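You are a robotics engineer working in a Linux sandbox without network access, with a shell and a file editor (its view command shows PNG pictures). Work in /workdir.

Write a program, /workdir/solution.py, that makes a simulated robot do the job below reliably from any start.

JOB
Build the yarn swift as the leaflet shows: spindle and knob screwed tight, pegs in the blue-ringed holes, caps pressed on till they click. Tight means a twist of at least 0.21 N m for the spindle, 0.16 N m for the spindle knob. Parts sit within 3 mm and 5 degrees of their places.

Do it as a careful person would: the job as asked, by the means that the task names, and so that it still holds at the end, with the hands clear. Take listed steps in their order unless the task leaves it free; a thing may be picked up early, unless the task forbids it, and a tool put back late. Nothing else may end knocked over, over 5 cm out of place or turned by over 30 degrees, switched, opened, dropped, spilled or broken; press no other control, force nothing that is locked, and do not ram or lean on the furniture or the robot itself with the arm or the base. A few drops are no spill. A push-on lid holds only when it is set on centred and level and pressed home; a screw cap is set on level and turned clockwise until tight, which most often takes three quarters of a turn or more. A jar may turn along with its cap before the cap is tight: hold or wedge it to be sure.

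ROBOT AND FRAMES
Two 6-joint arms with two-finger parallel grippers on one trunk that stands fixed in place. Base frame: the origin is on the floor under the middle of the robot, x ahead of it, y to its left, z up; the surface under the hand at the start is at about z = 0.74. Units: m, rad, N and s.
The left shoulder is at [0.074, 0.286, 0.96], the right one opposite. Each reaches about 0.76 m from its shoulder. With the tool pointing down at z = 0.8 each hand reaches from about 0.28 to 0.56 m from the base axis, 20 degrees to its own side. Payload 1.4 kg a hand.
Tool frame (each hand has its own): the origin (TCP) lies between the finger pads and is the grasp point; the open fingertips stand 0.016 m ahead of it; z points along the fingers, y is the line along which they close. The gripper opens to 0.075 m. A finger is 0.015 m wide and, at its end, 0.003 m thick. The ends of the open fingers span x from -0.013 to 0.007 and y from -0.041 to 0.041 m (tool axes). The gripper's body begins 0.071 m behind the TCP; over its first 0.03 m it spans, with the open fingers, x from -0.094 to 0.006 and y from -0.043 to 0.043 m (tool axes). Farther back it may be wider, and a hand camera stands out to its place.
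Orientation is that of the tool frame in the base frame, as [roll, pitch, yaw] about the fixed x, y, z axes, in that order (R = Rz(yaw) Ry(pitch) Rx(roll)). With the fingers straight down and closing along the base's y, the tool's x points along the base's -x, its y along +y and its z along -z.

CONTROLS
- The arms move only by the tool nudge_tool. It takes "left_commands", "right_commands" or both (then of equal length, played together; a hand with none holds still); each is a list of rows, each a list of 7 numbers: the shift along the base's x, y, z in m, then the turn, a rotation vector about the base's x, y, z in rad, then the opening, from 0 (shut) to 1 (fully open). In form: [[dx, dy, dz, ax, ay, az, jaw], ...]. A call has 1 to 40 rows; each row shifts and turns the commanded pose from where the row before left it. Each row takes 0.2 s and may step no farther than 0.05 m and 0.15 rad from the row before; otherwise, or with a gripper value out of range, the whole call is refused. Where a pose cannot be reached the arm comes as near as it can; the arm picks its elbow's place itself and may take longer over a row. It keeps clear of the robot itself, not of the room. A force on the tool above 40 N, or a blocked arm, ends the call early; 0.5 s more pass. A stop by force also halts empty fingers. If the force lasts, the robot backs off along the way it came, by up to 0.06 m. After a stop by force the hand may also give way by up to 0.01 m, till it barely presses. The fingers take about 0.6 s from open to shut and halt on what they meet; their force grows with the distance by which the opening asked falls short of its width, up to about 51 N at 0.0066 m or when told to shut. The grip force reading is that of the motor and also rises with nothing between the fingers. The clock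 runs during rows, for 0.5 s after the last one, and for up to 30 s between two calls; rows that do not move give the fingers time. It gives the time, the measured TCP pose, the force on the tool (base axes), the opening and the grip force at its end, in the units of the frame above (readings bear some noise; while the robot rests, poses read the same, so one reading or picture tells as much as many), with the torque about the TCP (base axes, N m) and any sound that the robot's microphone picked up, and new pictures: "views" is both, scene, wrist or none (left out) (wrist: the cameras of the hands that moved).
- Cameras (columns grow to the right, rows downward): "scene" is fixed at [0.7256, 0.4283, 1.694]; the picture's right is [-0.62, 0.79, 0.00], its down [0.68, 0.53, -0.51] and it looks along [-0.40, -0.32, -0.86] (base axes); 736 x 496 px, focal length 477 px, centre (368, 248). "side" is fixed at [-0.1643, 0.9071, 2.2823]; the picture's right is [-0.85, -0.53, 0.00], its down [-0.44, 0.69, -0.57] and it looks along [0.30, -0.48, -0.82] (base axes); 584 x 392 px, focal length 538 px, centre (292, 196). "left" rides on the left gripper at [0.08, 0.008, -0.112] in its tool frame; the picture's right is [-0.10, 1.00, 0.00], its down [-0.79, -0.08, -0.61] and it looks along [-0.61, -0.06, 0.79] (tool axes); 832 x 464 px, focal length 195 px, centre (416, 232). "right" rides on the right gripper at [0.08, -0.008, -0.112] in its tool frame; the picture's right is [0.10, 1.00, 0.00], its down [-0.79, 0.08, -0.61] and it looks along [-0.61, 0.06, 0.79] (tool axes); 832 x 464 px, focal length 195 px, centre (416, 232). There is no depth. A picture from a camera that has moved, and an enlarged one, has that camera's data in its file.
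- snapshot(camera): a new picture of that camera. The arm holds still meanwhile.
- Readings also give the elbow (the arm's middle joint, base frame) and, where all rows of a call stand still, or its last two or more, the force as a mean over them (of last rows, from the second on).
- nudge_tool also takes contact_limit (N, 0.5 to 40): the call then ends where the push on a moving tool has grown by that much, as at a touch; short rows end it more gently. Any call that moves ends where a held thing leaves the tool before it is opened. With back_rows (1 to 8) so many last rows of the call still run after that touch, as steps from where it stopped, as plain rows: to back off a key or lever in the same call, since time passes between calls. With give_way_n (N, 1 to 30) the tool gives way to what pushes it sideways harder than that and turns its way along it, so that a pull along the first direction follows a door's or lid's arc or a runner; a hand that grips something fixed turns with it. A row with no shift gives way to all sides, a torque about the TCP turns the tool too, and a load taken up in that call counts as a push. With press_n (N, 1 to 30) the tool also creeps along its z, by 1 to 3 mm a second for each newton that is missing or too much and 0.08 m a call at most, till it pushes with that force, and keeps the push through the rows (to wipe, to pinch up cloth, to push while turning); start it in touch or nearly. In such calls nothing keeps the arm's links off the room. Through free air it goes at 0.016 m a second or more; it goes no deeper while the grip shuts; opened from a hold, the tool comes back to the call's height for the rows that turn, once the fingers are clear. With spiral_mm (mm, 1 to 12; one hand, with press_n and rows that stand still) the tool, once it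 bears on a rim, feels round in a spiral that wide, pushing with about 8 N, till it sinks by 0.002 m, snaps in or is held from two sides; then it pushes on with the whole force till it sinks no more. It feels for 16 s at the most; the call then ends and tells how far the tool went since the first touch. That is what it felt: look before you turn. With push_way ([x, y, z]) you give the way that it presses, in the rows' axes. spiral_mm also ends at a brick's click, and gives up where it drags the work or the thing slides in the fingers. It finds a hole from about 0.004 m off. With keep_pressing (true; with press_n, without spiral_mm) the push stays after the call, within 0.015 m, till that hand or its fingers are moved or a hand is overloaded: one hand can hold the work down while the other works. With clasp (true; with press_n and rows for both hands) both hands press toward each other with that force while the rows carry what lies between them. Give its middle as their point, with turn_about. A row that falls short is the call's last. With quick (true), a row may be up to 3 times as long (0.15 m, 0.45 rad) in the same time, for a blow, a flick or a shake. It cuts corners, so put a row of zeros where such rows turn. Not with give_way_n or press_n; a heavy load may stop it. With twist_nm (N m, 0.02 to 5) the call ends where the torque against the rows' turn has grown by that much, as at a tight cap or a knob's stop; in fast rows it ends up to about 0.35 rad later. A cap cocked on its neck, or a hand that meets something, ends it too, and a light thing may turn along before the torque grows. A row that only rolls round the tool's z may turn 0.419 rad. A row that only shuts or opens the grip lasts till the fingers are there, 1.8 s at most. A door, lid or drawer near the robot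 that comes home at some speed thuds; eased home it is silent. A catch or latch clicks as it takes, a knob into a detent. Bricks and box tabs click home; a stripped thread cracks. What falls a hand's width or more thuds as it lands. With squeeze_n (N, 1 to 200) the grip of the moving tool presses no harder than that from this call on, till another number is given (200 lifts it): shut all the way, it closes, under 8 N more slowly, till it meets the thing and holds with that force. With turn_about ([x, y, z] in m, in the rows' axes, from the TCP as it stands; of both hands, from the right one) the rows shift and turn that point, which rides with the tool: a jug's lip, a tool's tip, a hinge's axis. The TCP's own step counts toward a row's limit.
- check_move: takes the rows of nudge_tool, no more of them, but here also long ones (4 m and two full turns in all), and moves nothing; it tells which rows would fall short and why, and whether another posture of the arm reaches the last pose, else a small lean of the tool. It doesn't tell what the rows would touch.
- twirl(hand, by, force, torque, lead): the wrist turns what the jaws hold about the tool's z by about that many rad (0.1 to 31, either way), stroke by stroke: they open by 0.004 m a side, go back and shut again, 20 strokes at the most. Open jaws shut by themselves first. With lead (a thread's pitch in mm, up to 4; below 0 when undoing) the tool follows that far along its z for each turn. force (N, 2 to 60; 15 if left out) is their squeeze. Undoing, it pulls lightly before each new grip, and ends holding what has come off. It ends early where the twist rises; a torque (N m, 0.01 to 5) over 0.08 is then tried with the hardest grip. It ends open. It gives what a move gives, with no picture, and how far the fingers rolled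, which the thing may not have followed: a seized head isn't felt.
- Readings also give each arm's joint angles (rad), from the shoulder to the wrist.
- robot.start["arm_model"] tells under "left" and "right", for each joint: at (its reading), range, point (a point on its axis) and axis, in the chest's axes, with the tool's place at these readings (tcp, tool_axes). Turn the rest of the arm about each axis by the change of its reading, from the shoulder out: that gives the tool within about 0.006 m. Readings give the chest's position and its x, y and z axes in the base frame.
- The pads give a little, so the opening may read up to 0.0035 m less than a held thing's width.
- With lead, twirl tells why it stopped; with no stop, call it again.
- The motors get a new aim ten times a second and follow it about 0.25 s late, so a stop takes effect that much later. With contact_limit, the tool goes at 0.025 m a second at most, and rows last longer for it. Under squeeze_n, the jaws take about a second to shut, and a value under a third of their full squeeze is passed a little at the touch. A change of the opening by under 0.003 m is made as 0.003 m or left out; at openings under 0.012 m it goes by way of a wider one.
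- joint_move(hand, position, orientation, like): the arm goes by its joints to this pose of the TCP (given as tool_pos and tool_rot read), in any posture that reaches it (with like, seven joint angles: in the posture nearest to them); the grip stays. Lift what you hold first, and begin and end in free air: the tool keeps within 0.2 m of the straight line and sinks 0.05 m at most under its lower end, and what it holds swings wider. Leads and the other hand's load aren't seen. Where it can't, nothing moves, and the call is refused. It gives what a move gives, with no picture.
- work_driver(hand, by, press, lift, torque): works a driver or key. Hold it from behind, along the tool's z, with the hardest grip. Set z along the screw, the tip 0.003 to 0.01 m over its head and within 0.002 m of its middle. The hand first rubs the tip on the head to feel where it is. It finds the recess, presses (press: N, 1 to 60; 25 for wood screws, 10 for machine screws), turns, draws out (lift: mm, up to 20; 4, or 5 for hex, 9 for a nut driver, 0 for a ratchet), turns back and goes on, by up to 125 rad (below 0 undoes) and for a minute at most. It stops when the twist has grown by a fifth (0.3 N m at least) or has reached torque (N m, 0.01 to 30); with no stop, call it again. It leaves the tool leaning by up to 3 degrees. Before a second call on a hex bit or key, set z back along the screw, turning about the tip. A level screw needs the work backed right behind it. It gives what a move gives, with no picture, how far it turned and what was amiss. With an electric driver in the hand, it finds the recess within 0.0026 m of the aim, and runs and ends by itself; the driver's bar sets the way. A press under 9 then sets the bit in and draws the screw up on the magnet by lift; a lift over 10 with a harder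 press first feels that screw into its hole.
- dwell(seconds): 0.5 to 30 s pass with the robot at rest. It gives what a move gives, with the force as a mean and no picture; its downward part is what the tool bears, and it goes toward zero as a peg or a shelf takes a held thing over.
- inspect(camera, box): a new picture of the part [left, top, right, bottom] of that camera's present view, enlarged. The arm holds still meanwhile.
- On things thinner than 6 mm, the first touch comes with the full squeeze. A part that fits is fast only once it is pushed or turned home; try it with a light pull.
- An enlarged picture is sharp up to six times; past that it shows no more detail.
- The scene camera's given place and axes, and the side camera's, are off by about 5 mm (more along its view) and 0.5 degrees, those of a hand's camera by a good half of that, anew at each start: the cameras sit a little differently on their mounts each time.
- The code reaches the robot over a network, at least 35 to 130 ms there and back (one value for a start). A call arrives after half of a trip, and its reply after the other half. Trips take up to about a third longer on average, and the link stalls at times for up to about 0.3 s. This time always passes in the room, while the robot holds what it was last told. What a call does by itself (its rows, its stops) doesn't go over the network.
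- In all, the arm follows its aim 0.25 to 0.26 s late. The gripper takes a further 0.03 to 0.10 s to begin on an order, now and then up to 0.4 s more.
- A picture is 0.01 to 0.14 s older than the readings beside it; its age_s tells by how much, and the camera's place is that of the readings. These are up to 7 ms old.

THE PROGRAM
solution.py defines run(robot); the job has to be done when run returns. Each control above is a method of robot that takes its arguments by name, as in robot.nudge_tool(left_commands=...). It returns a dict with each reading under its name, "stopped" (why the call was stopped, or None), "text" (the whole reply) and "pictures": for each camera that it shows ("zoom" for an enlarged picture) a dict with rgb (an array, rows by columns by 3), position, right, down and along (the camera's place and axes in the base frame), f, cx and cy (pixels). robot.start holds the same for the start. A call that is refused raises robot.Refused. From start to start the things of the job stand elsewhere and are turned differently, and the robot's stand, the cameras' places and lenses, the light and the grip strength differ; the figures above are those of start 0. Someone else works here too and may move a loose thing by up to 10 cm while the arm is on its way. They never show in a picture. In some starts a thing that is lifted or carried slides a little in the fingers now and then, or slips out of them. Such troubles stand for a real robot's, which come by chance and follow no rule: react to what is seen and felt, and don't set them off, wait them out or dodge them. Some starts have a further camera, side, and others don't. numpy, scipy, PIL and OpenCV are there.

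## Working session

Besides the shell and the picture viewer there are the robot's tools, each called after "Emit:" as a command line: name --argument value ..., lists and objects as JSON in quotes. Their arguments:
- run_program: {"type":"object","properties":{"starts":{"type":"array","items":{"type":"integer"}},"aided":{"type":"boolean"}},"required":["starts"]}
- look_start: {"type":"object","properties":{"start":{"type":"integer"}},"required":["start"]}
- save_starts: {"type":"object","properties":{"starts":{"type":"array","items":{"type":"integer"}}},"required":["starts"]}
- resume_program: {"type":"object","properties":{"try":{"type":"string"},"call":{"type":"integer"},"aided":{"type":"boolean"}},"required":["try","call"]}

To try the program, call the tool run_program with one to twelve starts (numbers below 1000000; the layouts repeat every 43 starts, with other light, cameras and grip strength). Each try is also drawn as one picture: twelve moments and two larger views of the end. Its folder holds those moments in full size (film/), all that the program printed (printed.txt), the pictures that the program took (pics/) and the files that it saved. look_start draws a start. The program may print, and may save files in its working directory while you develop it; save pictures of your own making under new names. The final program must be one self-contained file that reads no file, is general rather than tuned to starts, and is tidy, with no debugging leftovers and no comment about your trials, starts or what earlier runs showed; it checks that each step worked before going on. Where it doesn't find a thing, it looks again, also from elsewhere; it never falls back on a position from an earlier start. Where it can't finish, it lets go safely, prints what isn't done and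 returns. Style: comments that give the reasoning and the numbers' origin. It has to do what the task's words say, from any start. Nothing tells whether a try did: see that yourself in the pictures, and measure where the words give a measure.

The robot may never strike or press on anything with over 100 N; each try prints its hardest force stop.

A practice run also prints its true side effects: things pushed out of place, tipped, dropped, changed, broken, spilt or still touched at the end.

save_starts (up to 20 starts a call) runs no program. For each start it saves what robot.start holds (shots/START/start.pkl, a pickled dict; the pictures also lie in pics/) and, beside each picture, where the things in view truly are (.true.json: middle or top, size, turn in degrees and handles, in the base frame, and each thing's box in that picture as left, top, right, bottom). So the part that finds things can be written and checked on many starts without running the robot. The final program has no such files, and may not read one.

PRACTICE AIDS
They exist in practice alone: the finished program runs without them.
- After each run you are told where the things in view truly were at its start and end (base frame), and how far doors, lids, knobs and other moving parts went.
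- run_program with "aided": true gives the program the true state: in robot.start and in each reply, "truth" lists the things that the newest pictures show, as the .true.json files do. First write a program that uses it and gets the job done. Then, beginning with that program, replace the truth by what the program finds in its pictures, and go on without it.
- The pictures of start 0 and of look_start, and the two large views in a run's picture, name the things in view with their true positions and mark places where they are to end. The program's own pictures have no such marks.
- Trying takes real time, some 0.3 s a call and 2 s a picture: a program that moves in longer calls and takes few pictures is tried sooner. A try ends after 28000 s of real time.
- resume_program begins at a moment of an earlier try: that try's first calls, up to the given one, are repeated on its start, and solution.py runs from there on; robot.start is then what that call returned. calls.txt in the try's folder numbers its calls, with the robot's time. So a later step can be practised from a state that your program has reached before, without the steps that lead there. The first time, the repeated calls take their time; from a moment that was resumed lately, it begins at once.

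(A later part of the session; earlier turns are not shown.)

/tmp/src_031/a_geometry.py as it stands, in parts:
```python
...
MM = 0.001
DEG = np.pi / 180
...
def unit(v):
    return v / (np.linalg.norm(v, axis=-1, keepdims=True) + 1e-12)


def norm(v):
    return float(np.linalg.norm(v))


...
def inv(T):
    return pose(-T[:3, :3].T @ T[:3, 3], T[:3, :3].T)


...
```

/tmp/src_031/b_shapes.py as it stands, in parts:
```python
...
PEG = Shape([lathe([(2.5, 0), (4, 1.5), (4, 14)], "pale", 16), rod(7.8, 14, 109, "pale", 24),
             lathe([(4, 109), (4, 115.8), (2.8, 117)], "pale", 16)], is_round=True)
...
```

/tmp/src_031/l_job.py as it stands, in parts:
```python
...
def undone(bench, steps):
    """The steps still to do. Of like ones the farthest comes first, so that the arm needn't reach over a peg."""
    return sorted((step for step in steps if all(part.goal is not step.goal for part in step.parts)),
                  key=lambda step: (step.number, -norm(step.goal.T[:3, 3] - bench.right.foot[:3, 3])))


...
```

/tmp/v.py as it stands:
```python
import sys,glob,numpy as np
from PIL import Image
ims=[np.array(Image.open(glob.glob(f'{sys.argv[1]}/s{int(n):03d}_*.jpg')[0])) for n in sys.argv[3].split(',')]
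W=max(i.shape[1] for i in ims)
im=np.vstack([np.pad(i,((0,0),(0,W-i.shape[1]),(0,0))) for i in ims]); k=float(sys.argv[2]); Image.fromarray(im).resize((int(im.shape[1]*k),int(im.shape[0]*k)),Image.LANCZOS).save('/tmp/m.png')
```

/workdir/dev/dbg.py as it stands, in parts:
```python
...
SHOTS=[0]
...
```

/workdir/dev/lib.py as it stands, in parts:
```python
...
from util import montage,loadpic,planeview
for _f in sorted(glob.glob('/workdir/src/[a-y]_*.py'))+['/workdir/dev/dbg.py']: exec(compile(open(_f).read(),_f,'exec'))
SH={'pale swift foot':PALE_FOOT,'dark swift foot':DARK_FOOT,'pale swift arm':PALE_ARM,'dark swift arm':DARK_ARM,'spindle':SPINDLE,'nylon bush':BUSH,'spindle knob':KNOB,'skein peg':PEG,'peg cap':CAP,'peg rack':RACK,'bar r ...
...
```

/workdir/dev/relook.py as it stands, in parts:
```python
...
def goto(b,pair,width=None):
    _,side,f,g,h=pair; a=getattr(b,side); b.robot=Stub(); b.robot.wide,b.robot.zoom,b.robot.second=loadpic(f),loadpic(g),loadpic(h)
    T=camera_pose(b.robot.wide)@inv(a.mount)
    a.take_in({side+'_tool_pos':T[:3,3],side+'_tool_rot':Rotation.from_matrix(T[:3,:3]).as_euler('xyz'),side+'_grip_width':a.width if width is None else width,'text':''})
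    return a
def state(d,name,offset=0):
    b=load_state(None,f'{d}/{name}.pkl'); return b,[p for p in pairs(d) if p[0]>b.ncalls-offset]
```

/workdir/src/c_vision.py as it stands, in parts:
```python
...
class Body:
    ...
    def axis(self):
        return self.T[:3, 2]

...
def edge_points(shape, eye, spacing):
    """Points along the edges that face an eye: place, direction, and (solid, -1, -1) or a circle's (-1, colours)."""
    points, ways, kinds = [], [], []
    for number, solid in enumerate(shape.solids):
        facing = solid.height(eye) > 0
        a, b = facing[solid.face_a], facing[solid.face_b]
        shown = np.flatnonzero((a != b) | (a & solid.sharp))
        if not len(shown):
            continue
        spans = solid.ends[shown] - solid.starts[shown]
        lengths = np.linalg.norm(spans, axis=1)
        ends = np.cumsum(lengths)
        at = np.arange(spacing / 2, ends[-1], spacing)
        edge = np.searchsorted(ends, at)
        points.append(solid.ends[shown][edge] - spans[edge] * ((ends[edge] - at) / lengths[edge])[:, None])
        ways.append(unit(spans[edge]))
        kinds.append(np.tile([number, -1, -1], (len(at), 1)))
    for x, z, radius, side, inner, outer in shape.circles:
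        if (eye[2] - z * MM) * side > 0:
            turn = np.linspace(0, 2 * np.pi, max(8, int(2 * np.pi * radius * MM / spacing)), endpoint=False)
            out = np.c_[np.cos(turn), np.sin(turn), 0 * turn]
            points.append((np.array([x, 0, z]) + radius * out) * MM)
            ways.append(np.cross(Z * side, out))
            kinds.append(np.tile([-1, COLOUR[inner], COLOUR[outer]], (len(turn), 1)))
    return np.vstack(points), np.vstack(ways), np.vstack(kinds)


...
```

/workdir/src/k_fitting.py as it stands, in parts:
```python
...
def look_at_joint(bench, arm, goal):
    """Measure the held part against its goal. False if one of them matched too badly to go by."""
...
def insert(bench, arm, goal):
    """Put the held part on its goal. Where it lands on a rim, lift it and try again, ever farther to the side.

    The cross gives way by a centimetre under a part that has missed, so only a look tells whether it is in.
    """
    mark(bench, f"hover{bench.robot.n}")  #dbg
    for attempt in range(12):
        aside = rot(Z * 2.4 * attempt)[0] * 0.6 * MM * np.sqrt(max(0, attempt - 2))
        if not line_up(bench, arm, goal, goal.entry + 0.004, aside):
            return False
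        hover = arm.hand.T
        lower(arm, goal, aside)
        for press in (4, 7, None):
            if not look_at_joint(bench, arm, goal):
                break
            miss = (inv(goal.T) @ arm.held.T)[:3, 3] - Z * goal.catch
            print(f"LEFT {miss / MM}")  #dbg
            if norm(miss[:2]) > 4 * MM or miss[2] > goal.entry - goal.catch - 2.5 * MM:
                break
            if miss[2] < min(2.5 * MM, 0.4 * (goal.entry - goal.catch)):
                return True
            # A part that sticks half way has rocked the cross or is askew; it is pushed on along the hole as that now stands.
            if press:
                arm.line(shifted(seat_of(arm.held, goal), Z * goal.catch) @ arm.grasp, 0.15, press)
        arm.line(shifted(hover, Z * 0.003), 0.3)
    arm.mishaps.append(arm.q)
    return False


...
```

View /tmp/m.png

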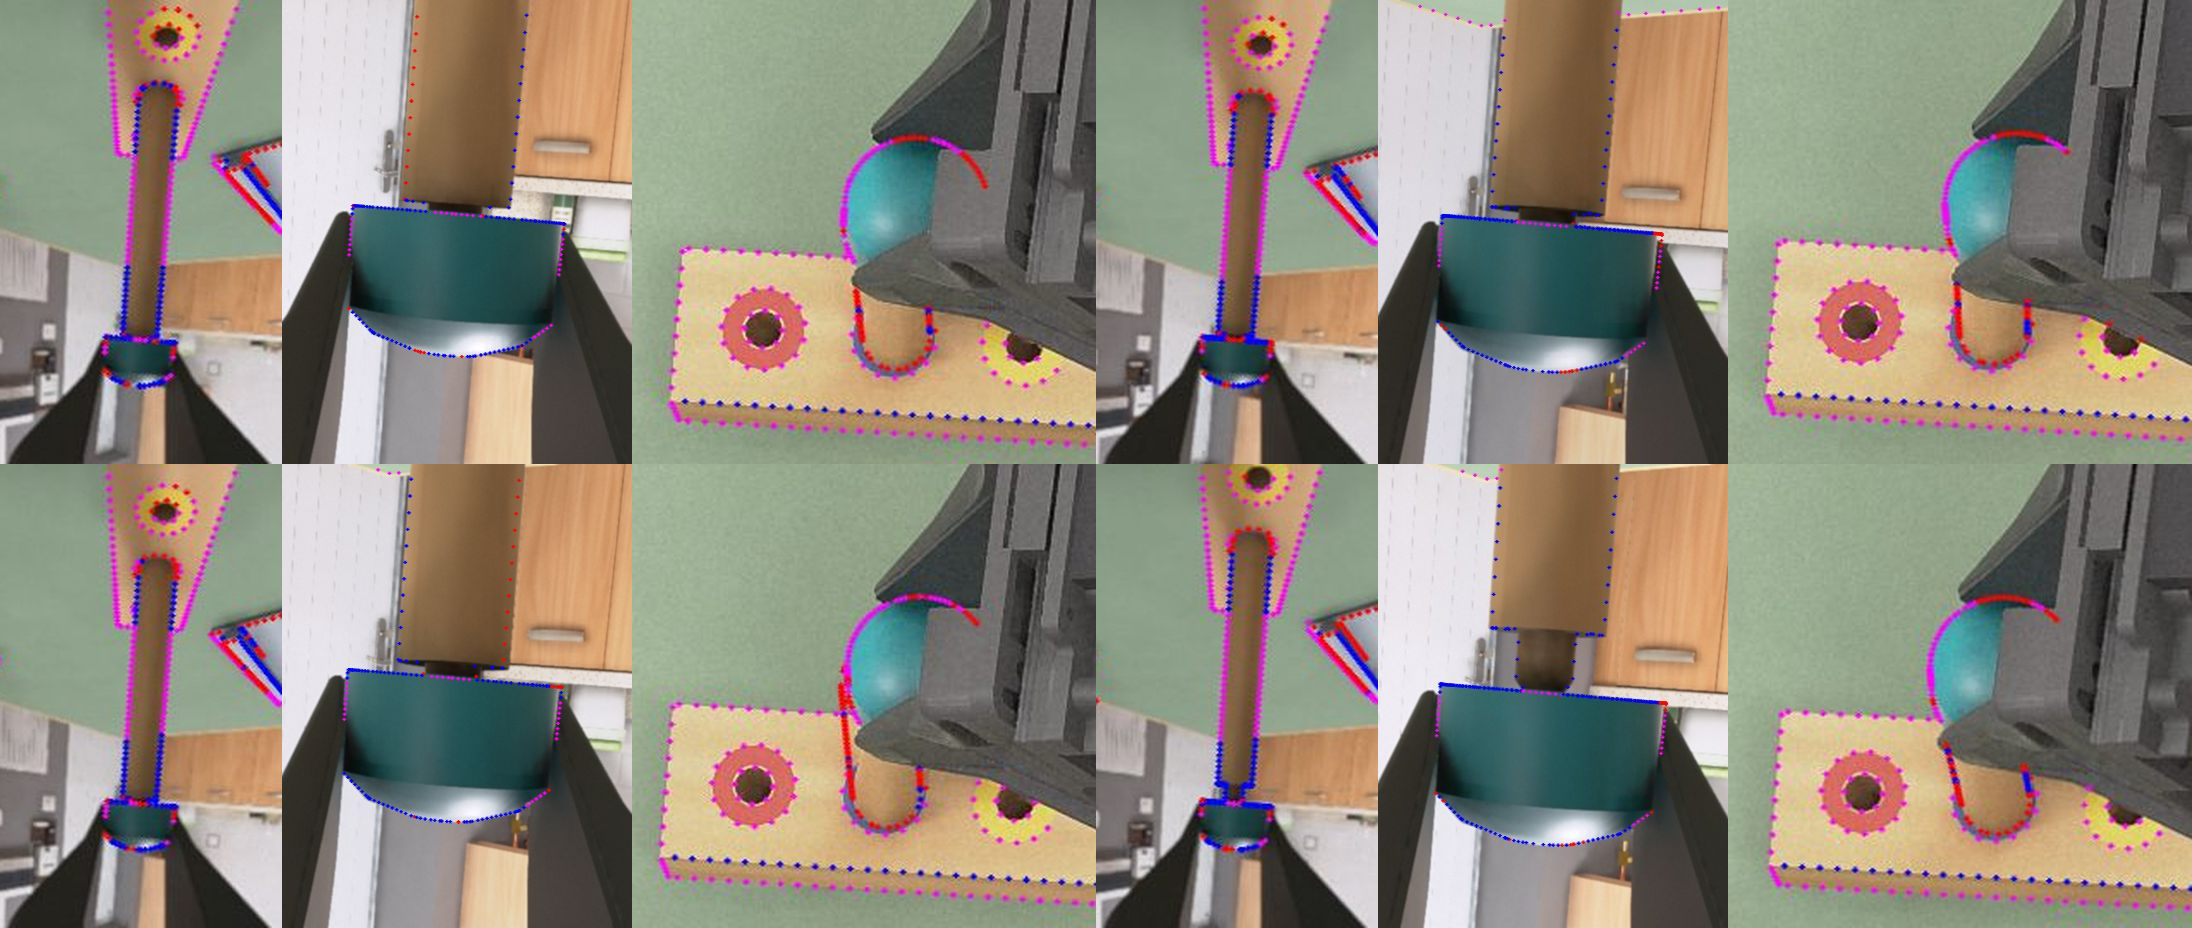

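```bash
cd /tmp/w; rm -f *.jpg; cat > /tmp/t1.py <<'E'
exec(open('/workdir/dev/relook.py').read())
b,P=state('/workdir/runs/'+sys.argv[1],sys.argv[2],0)
a=next(a for a in b.arms if a.held); goal=undone(b,b.steps)[0].goal
SHOTS[0]=0
for i,p in enumerate(P[:int(sys.argv[3])]):
    goto(b,p); t=time.time()
    name='scene' if np.array(Image.open(p[4])).shape[1]==736 else 'left'
    ok=look_at_joint(b,a,goal)
    print(name[0],ok,'miss',((inv(goal.T)@a.held.T)[:3,3]/MM),'tilt',a.held.axis[:2]/DEG,'target',goal.target.axis[:2]/DEG,f'{time.time()-t:.1f}s')
E
OMP_NUM_THREADS=1 python /tmp/t1.py 031_start6 hover667 12; grep -A28 "== hover667" /workdir/runs/031_start6/printed.txt | cut -c1-260
```

```text
[1] peg 0.91/109 pale arm 0.69/243 dark arm 0.53/217 peg 0.52/27 peg 0.65/57 [2] peg 0.91/109 pale arm 0.69/243 dark arm 0.52/218 peg 0.52/27 peg 0.64/56 <l 0.76 (0.4 0.4 -1.4)> [3] in hand (0.0 -1.5 1.1 | 2.7 0.5 0.4) l True miss [ 4.64  1.84 28.13] tilt [1.64 0.87] target [-0.07  0.15] 3.1s
peg 0.89/114 pale arm 0.70/202 dark arm 0.69/359 peg 0.61/67 <l 0.00 [4] in hand (-0.3 0.2 -0.6 | -0.3 0.0 0.0) l True miss [ 5.75  0.61 78.47] tilt [1.37 1.02] target [-0.42  0.21] 0.8s
peg 0.95/104 dark arm 0.64/229 <l 0.75 (0.2 0.3 -0.4)> [5] in hand (0.3 -0.9 -0.1 | 0.8 0.1 0.2) l True miss [ -6.34 -24.38  53.  ] tilt [-14.   20.8] target [ 0.17 -0.08] 1.7s
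peg 0.95/97 dark arm 0.64/221 <l 0.73 (-1.1 1.2 -0.3)> [6] in hand (-0.1 0.7 0.3 | -1.2 -0.1 0.0) l True miss [ -4.36 -13.47  41.39] tilt [-8.76 12.34] target [ 0.1  -0.01] 1.8s
peg 0.95/100 dark arm 0.67/229 <l 0.74 (0.3 -0.0 -0.9)> [7] in hand (-0.3 0.0 -0.6 | -0.2 -0.1 -0.0) l True miss [-1.31 -7.57 40.21] tilt [-6.59  8.06] target [0.   0.05] 1.8s
peg 0.94/100 dark arm 0.64/228 <l 0.82 (-0.4 0.5 -1.5)> [8] in hand (-0.2 0.1 0.8 | 0.5 0.0 0.1) l True miss [-2.13 -2.73 40.01] tilt [-4.55  5.92] target [-0.06  0.09] 1.8s
peg 0.93/91 dark arm 0.62/233 <l 0.80 (-0.4 0.4 -1.4)> [9] in hand (0.1 -0.2 0.0 | 0.6 0.1 0.1) l True miss [-3.45 -2.14 19.19] tilt [-3.33  6.08] target [-0.1   0.13] 1.8s
peg 0.95/91 dark arm 0.63/226 <l 0.79 (-0.3 0.4 -1.1)> [10] in hand (-0.1 0.1 -0.0 | 0.3 0.1 0.2) l True miss [-3.23 -3.24 42.78] tilt [-3.64  6.15] target [-0.01  0.1 ] 1.7s
peg 0.94/94 dark arm 0.57/222 <l 0.67 (-0.4 0.4 -1.1)> [11] in hand (-0.1 -0.1 0.3 | -0.8 -0.1 -0.1) l True miss [-1.02 -2.66 42.81] tilt [-0.8   1.61] target [0.01 0.1 ] 1.9s
peg 0.94/94 <l 0.68 (-0.6 0.5 -1.3)> [12] in hand (0.0 -0.0 -0.0 | 0.2 0.0 0.0) l True miss [-2.3  -1.39 24.38] tilt [-0.5   2.15] target [-0.05  0.11] 2.1s
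[13] peg 0.59/78 peg 0.82/97 dark arm 0.56/212 <l 0.76 (-0.1 0.1 -0.7)> [14] in hand (2.1 -24.3 10.5 | 9.7 0.3 -0.2) l True miss [-1.21 -8.11 55.8 ] tilt [-5.93  6.95] target [-0.06  0.09] 3.9s
[15] peg 0.10/68 pale arm 0.53/0 peg 0.81/67 <s 0.01 [16] in hand (-5.9 79.3 20.1 | -59.0 -4.8 -3.2) l True miss [ -39.34 -100.57   -7.16] tilt [ -0.19 -56.23] target [2.54 3.45] 4.7s
== hover667 call 667 t 1029 cpu 28
[29] peg 0.62/26 pale arm 0.69/243 dark arm 0.51/218 peg 0.52/27 peg 0.58/48 [30] peg 0.65/68 pale arm 0.63/281 dark arm 0.50/223 peg 0.52/27 peg 0.59/49 <l 0.75 (-0.9 -0.9 -1.3)> [31] in hand (-2.7 11.0 34.5 | -25.7 -1.8 -1.4) miss (29.5 23.8 -1.4 | 15.0 -22.
== step10_1 call 670 t 1029 cpu 33
[32] peg 0.77/117 in hand (0.7 -2.6 -1.0 | 2.9 0.6 0.3) plan peg 0.6 stops 0 [('r', 0, 11, 0.6)]
== hover674 call 674 t 1040 cpu 34
[33] peg 0.74/68 dark arm 0.67/228 peg 0.00/32 peg 0.71/68 dark arm 0.68/229 <l 0.77 (4.4 -6.2 -1.1)> [34] in hand (2.2 -13.3 -6.8 | 9.4 1.2 0.9) miss (9.7 -12.4 11.1 | -8.0 -4.8 -0.0)
peg 0.87/85 dark arm 0.63/221 peg 0.60/15 <l 0.79 (0.8 -1.6 0.4)> [35] in hand (1.6 -6.6 -5.2 | 4.9 1.1 0.9) miss (5.1 -8.6 1.2 | -4.3 -2.2 -0.0)
peg 0.90/83 dark arm 0.64/227 <l 0.77 (1.4 -2.2 -0.0)> [36] in hand (0.8 -2.8 -3.6 | 3.2 0.8 0.7) miss (3.9 -4.4 0.8 | -2.7 -2.1 -0.0)
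peg 0.90/83 dark arm 0.62/228 <l 0.79 (-0.7 1.2 -1.2)> [37] in hand (0.1 -0.7 0.4 | 1.2 0.3 0.3) miss (-0.3 -1.2 0.1 | -0.8 -0.9 -0.0)
15:(-0.6 0.0 13.3) 12:(0.4 0.5 11.5) 9:(0.1 0.3 6.4) 1:(-1.6 -1.0 -3.2) 0:(-2.4 -1.5 -2.7) peg 0.91/57 dark arm 0.62/233 <l 0.78 (1.2 -1.6 -2.1)> [38] in hand (0.6 -5.1 -1.4 | 5.5 0.5 0.5) LEFT [-4.16 -3.6  -5.46]
peg 0.90/61 dark arm 0.61/225 <l 0.78 (-1.3 2.2 -1.2)> [39] in hand (-0.5 0.6 1.6 | -0.9 -0.2 -0.2) miss (1.0 -4.3 -0.5 | -3.7 -2.6 0.0)
[40] peg 0.80/61 dark arm 0.54/224 peg 0.67/15 [41] peg 0.82/62 dark arm 0.54/224 peg 0.67/15 <l 0.70 (-0.7 1.3 -1.2)> [42] in hand (-0.4 -1.0 0.8 | 0.1 -0.3 -0.2) miss (0.9 -0.8 -1.2 | 0.1 -0.1 0.0)
15:(-0.2 0.2 13.7) 12:(-0.7 0.1 11.7) 9:(0.4 0.8 8.3) 1:(-1.3 -0.5 -1.7) 0:(-1.3 -0.6 -1.6) peg 0.91/47 dark arm 0.57/233 <l 0.71 (-1.7 2.4 -0.3)> [43] in hand (0.0 -1.5 -1.8 | 2.3 0.1 0.1) LEFT [-2.44 -1.79 -1.79]
[44] dark arm 0.55/211 peg 0.61/18 [45] dark arm 0.55/211 peg 0.61/18 <l 0.77 [46] SEATED? peg (0.2 0.2 -0.2 | -0.0 0.2 -0.0)
== step11_0 call 723 t 1082 cpu 54
plan cap 8.4 stops 0 [('r', 13, 44, 4.4), ('r', 13, 49, 1.0)]
examine cap 0.93 (0.3 1.9 0.6 | 15.6 0.1 0.1) tilt 0
[47] plan cap 12.7 stops 20 [('r', 14, 45, 2.5), ('r', np.int64(14), 35, 2.0), ('r', 10, 15, 0.8), ('r', 10, 64, 1.4)]
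examine cap 0.95 (0.1 0.0 -0.4 | -0.0 0.0 0.0) tilt 0
[48] examine cap 0.89 (0.6 -0.0 0.6 | 0.0 -0.0 0.0) tilt 0
[49] at grip (0.8 0.4 -0.1 | -0.1 -0.3 0.2) width 28.8
[50] cap 0.93/184 in hand (0.7 -0.3 -1.1 | -1.0 -0.1 -0.1) plan cap 7.7 stops 20 [('r', 0, 36, 2.4), ('r', 10, 15, 0.8), ('r', 10, 64, 1.4)]
[51] cap 0.93/179 in hand (0.1 -0.2 1.1 | 0.5 0.1 0.1) set down (-0.7 -0.5 -0.2 | -0.1 0.2 0.3)
plan cap 4.8 stops 20 [('r', 12, 20, 0.8), ('r', 12, 49, 1.0)]
examine cap 0.67 (-0.8 -2.2 0.2 | 3.5 -60.7 5.3) tilt 90
[52] examine cap 0.71 (-0.3 0.1 -0.0 | 0.1 0.1 0.0) tilt 90
[53] at grip (-0.8 1.5 -1.1 | 0.2 0.1 0.2) width 28.8
[54] cap 0.96/263 in hand (0.4 0.0 0.4 | 0.5 0.0 0.1) plan cap 1.0 stops 20 [('r', 0, 50, 1.0)]
== hover757 call 757 t 1130 cpu 62
```

```bash
cd /tmp/w; python /tmp/v.py /tmp/w 0.8 3,8,11
```

```text
(no output)
```

View /tmp/m.png

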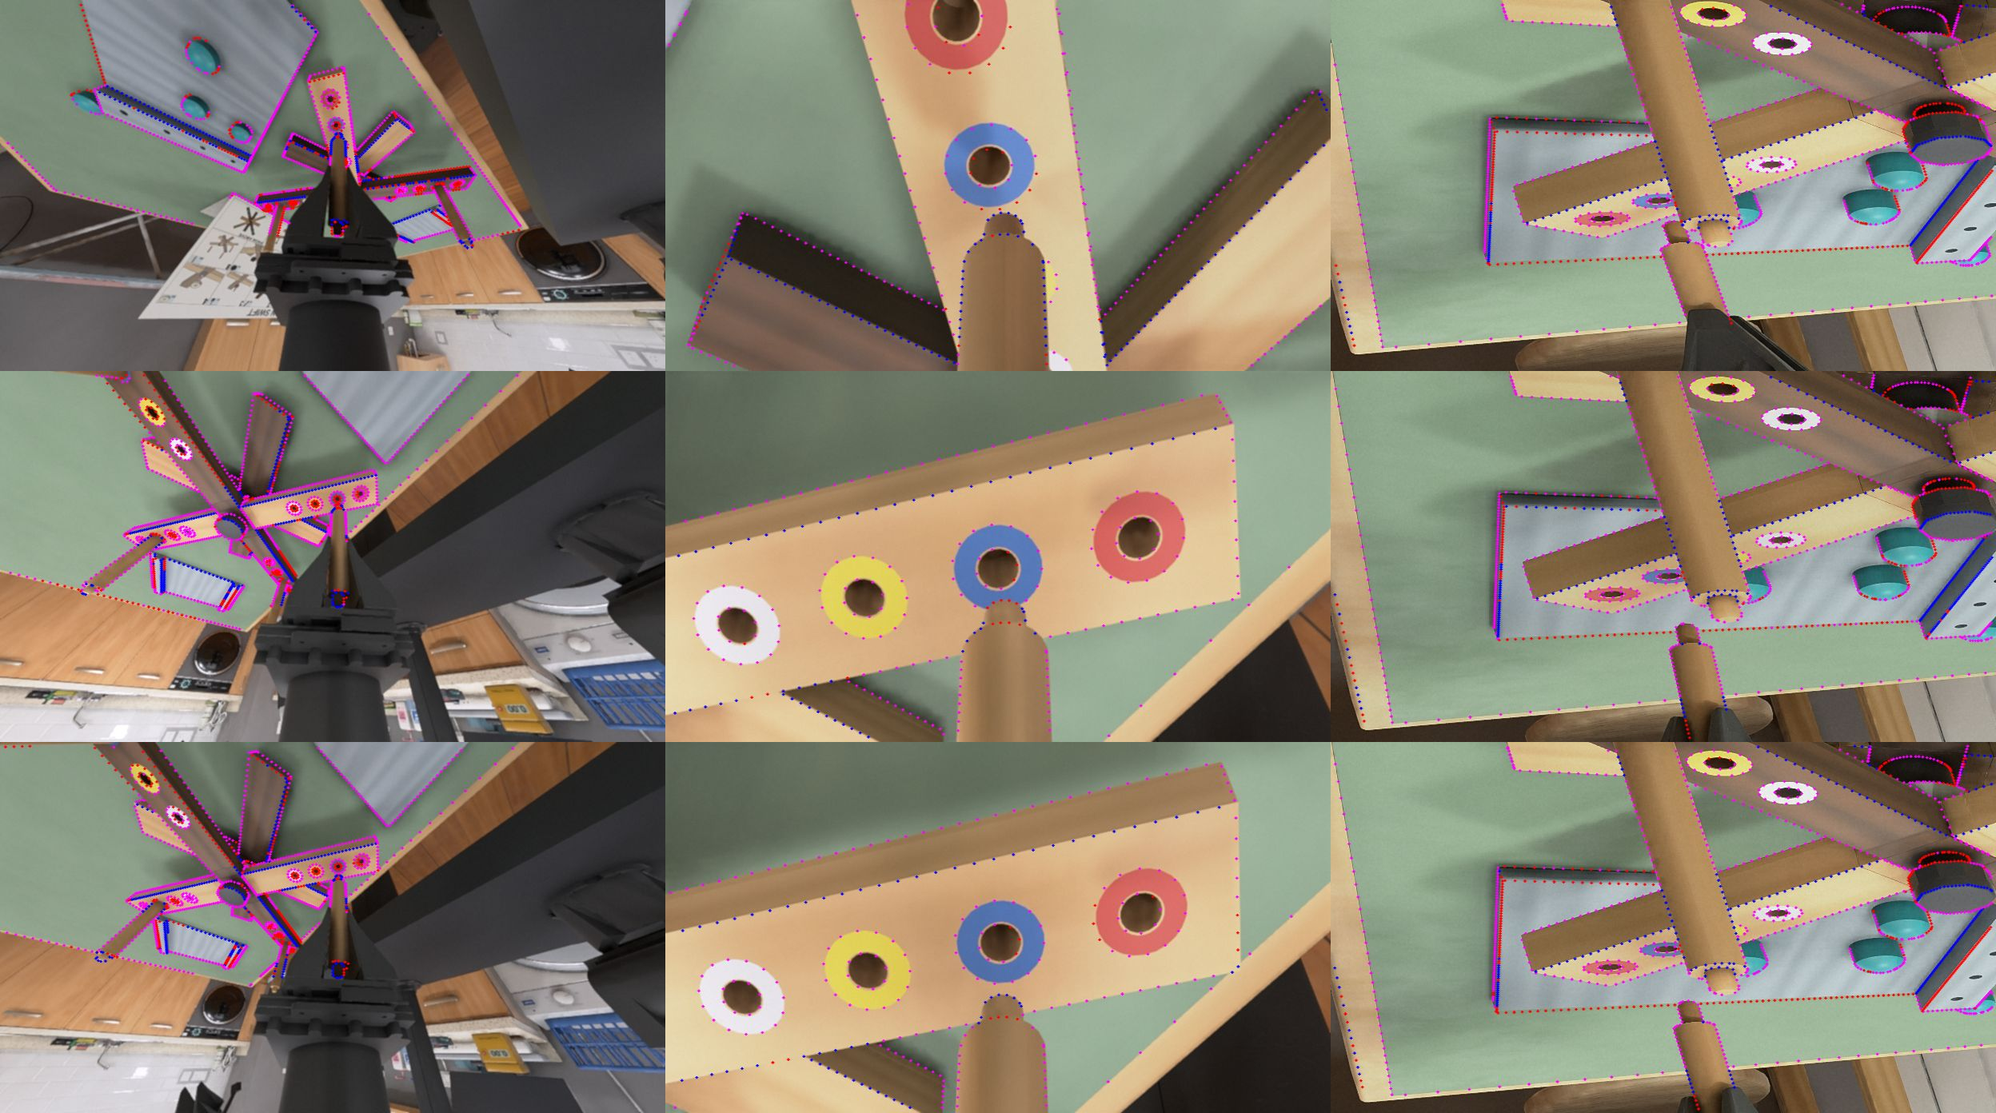

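```bash
cd /workdir; cat > /tmp/sub.py <<'E'
def sub(f,a,b):
    f='/workdir/src/'+f+'.py' if '/' not in f else f
    s=open(f).read(); assert s.count(a)==1,(f,a,s.count(a)); open(f,'w').write(s.replace(a,b))
E
python - <<'E'
exec(open('/tmp/sub.py').read())
sub('c_vision',"""        if (eye[2] - z * MM) * side > 0:
""","""        # A circle is left out if it faces away, or is too small or too foreshortened to show.
        if radius * MM * side * unit(eye - np.array([x, 0, z]) * MM)[2] > 0.5 * spacing:
""")
sub('k_fitting',"""            if norm(miss[:2]) > 4 * MM or miss[2] > goal.entry - goal.catch - 2.5 * MM:
""","""            # Under a cap the peg leans in its hole, which shows badly; there the height alone tells.
            if norm(miss[:2]) > (15 if goal.target.shape is PEG else 4) * MM or miss[2] > goal.entry - goal.catch - 2.5 * MM:
""")
E
cd /tmp/w; OMP_NUM_THREADS=1 python /tmp/t1.py 031_start6 hover667 6; cd /workdir; ls dev; cat dev/replay.py | head -40; cat src/h_survey.py
```

```text
[1] peg 0.91/109 dark arm 0.57/193 peg 0.52/27 peg 0.65/57 [2] peg 0.91/109 dark arm 0.57/194 peg 0.52/27 peg 0.66/56 <l 0.76 (0.4 0.4 -1.4)> [3] in hand (0.0 -1.5 1.1 | 2.7 0.5 0.4) l True miss [ 4.63  1.83 28.14] tilt [1.64 0.87] target [-0.09  0.16] 2.8s
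peg 0.89/114 dark arm 0.69/351 peg 0.61/67 <l 0.00 [4] in hand (-0.3 0.2 -0.6 | -0.3 0.0 0.0) l True miss [ 5.75  0.61 78.5 ] tilt [1.37 1.02] target [-0.42  0.2 ] 0.8s
peg 0.95/104 dark arm 0.64/229 <l 0.75 (0.2 0.3 -0.4)> [5] in hand (0.3 -0.9 -0.1 | 0.8 0.1 0.2) l True miss [ -6.33 -24.4   53.01] tilt [-14.   20.8] target [ 0.16 -0.08] 1.8s
peg 0.95/97 dark arm 0.64/221 <l 0.73 (-1.1 1.3 -0.3)> [6] in hand (-0.1 0.7 0.3 | -1.2 -0.1 0.0) l True miss [ -4.35 -13.46  41.4 ] tilt [-8.76 12.35] target [ 0.12 -0.02] 1.7s
peg 0.95/100 dark arm 0.67/229 <l 0.74 (0.3 -0.0 -0.9)> [7] in hand (-0.3 0.0 -0.5 | -0.2 -0.1 -0.0) l True miss [-1.31 -7.6  40.23] tilt [-6.62  8.09] target [-0.01  0.05] 2.1s
peg 0.94/100 dark arm 0.64/228 <l 0.82 (-0.4 0.5 -1.5)> [8] in hand (-0.2 0.2 0.8 | 0.5 0.0 0.1) l True miss [-2.13 -2.74 40.03] tilt [-4.55  5.95] target [-0.06  0.1 ] 2.1s
__pycache__
build.sh
dbg.py
dry.py
lib.py
main.py
mock.py
relook.py
replay.py
util.py
from lib import *
import lib
class Replay:
    def __init__(s,n):
        s.log=pickle.load(open(f'/workdir/runs/012_start{n}/log.pkl','rb')); s.start=s.log['start']; s.i=-1
    def snapshot(s,camera): return {'pictures':{camera:s.log['scene'] if camera=='scene' else s.log['views'][s.i][2]}}
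def replay_bench(n):
    r=Replay(n); b=Bench(r)
    def travel(arm,q):
        if norm(q-PARKED*arm.mirror)<.01: arm.q=q.copy(); arm.place_bodies()
        else: r.i+=1; arm.take_in(r.log['views'][r.i][1])
    b.travel=travel
    for a in b.arms: travel(a,PARKED*a.mirror)
    return b
STARTS=[1,4,5,6,8,9,10,11,14,16]


# ---------------------------------------------------------------- the survey

# Readings of the left arm (the right one mirrors them): folded out of the way with its camera on the middle
# of the table, and four views that cover its half of the table from 0.2 m above the pegs and turn every joint.
PARKED = np.array([0.95, -0.3, 1.85, 1.35, 0.85, 1.5])
VIEWS = np.array([[0.0, -0.25, 1.85, 1.2, 0, 0], [0.15, 0.3, 1.45, 1.2, 0.3, 1.5],
                  [-0.2, 0.25, 1.55, 1.25, -0.3, -1.5], [-0.8, 0.0, 1.75, 0.9, 0, 0.6]])


class Kit:
    """The parts of the swift, and the other things on the table."""

    def __init__(self):
        self.pale_foot, self.dark_foot = Body("pale foot", PALE_FOOT), Body("dark foot", DARK_FOOT)
        self.pale_arm, self.dark_arm = Body("pale arm", PALE_ARM), Body("dark arm", DARK_ARM)
        self.spindle, self.bush, self.knob = Body("spindle", SPINDLE), Body("bush", BUSH), Body("knob", KNOB)
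        self.pegs, self.caps = [Body("peg", PEG) for _ in range(4)], [Body("cap", CAP) for _ in range(4)]
        self.rack, self.rest, self.leaflet = Body("rack", FULL_RACK), Body("rest", REST), Body("leaflet", LEAFLET)


def park(bench, arm):
    if norm(arm.q - PARKED * arm.mirror) > 0.05:
        bench.travel(arm, PARKED * arm.mirror)


def find_table(picture):
    """The table lies where its mat takes in the most green, counted in squares of a centimetre."""
    grid = np.stack(np.meshgrid(np.arange(0, 1.4, 0.01), np.arange(-1.2, 1.2, 0.01), TABLE_TOP), -1)[:, :, 0]
    green = Evidence(picture, []).at(grid, COLOUR["mat"])[0].clip(-0.15)
    taken_in = cv2.boxFilter(green, -1, tuple(np.round(TABLE.solids[0].corners.max(0)[:2] * 200).astype(int)),
                             borderType=cv2.BORDER_CONSTANT)
    table = Body("table", TABLE, pose(grid.reshape(-1, 3)[taken_in.argmax()]), cov=spread(20, 0.3, 0.02, 0.5))
    if fit([picture], [table], [table, picture.camera], [table], (30, 15, 8, 4, 2))[table][0] < 0.3:
        raise Trouble("the table's edges weren't found")
    return table


def tour(bench, arm, views, reaches):
    """Take a picture at each view and learn the arm's errors from it. Returns them, placed by all that was learnt."""
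    stills = []
    for view in views:
        bench.travel(arm, view * arm.mirror)
        picture = bench.picture(arm.side)
        fit([picture], bench.things, [arm.camera], bench.things, reaches[2 * bool(stills):])
        arm.learn()
        stills.append((arm.q, picture.keep()))
    for q, picture in stills:
        picture.camera.put(arm.true_tcp(q) @ stepped(arm.mount, arm.error[MOUNT]), spread(4, 4, 0.6, 0.6))
    park(bench, arm)
    return [picture for _, picture in stills]


def other_views(bench, arm):
    return tour(bench, arm, VIEWS[1:] + bench.random.uniform(-0.15, 0.15, (3, 6)) * [2, 0.5, 0.5, 1, 1, 2], (12, 8, 5, 3, 2))


def find_groups(bench, pictures, groups, least):
    """Find what is missing of these groups, then fit all things and cameras together and drop the poor matches."""
    views = [Evidence(picture, bench.things) for picture in pictures]
    for group in groups:
        find(bench, views, [body for body in group if body not in bench.things])
    found = [body for group in groups for body in group if body in bench.things]
    for picture in pictures:
        picture.camera.cov = spread(4, 4, 0.6, 0.6)
    matches = fit(pictures, bench.things, found + [picture.camera for picture in pictures], bench.things, (8, 5, 3, 2))
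    print(' '.join(f'{b.name} {matches[b][0]:.2f}' for b in found))  #dbg
    for body in found:
        share, count = matches[body]
        if proof(body.shape, share) < least or count < 15:
            bench.things.remove(body)
    return [body for group in groups for body in group if body not in bench.things]


def survey(bench, kit):
    """The table, as the scene camera sees it, is the frame in which all else is measured."""
    for arm in bench.arms:
        park(bench, arm)
    pictures = [bench.picture("scene")]
    bench.things, kit.rack.shape = [find_table(pictures[0])], FULL_RACK
    for arm in bench.arms:
        pictures += tour(bench, arm, VIEWS, (80, 50, 30, 15, 8, 4, 2))

    def find_all(groups, needless=()):
        # The second round has better placed cameras; the later ones have new views as well.
        for number, least in enumerate((0.64, 0.6, 0.5, 0.35)):
            if number > 1:
                pictures.extend(picture for arm in bench.arms for picture in other_views(bench, arm))
            missing = [body for body in find_groups(bench, pictures, groups, least) if not number or body not in needless]
            if not missing:
                return
        raise Trouble(f"the {missing[0].name} wasn't found")

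    find_all([[kit.leaflet], [kit.rack], [kit.pale_foot, kit.pale_arm], [kit.dark_foot, kit.dark_arm], [kit.rest]], [kit.rest])
    kit.rack.shape = RACK
    for peg, hole in zip(kit.pegs, RACK_HOLES):
        peg.put(kit.rack.T @ pose(hole), spread(2, 1, 2, 2))
    bench.things += kit.pegs
    find_all([kit.caps, [kit.bush], [kit.spindle, kit.knob]])
```

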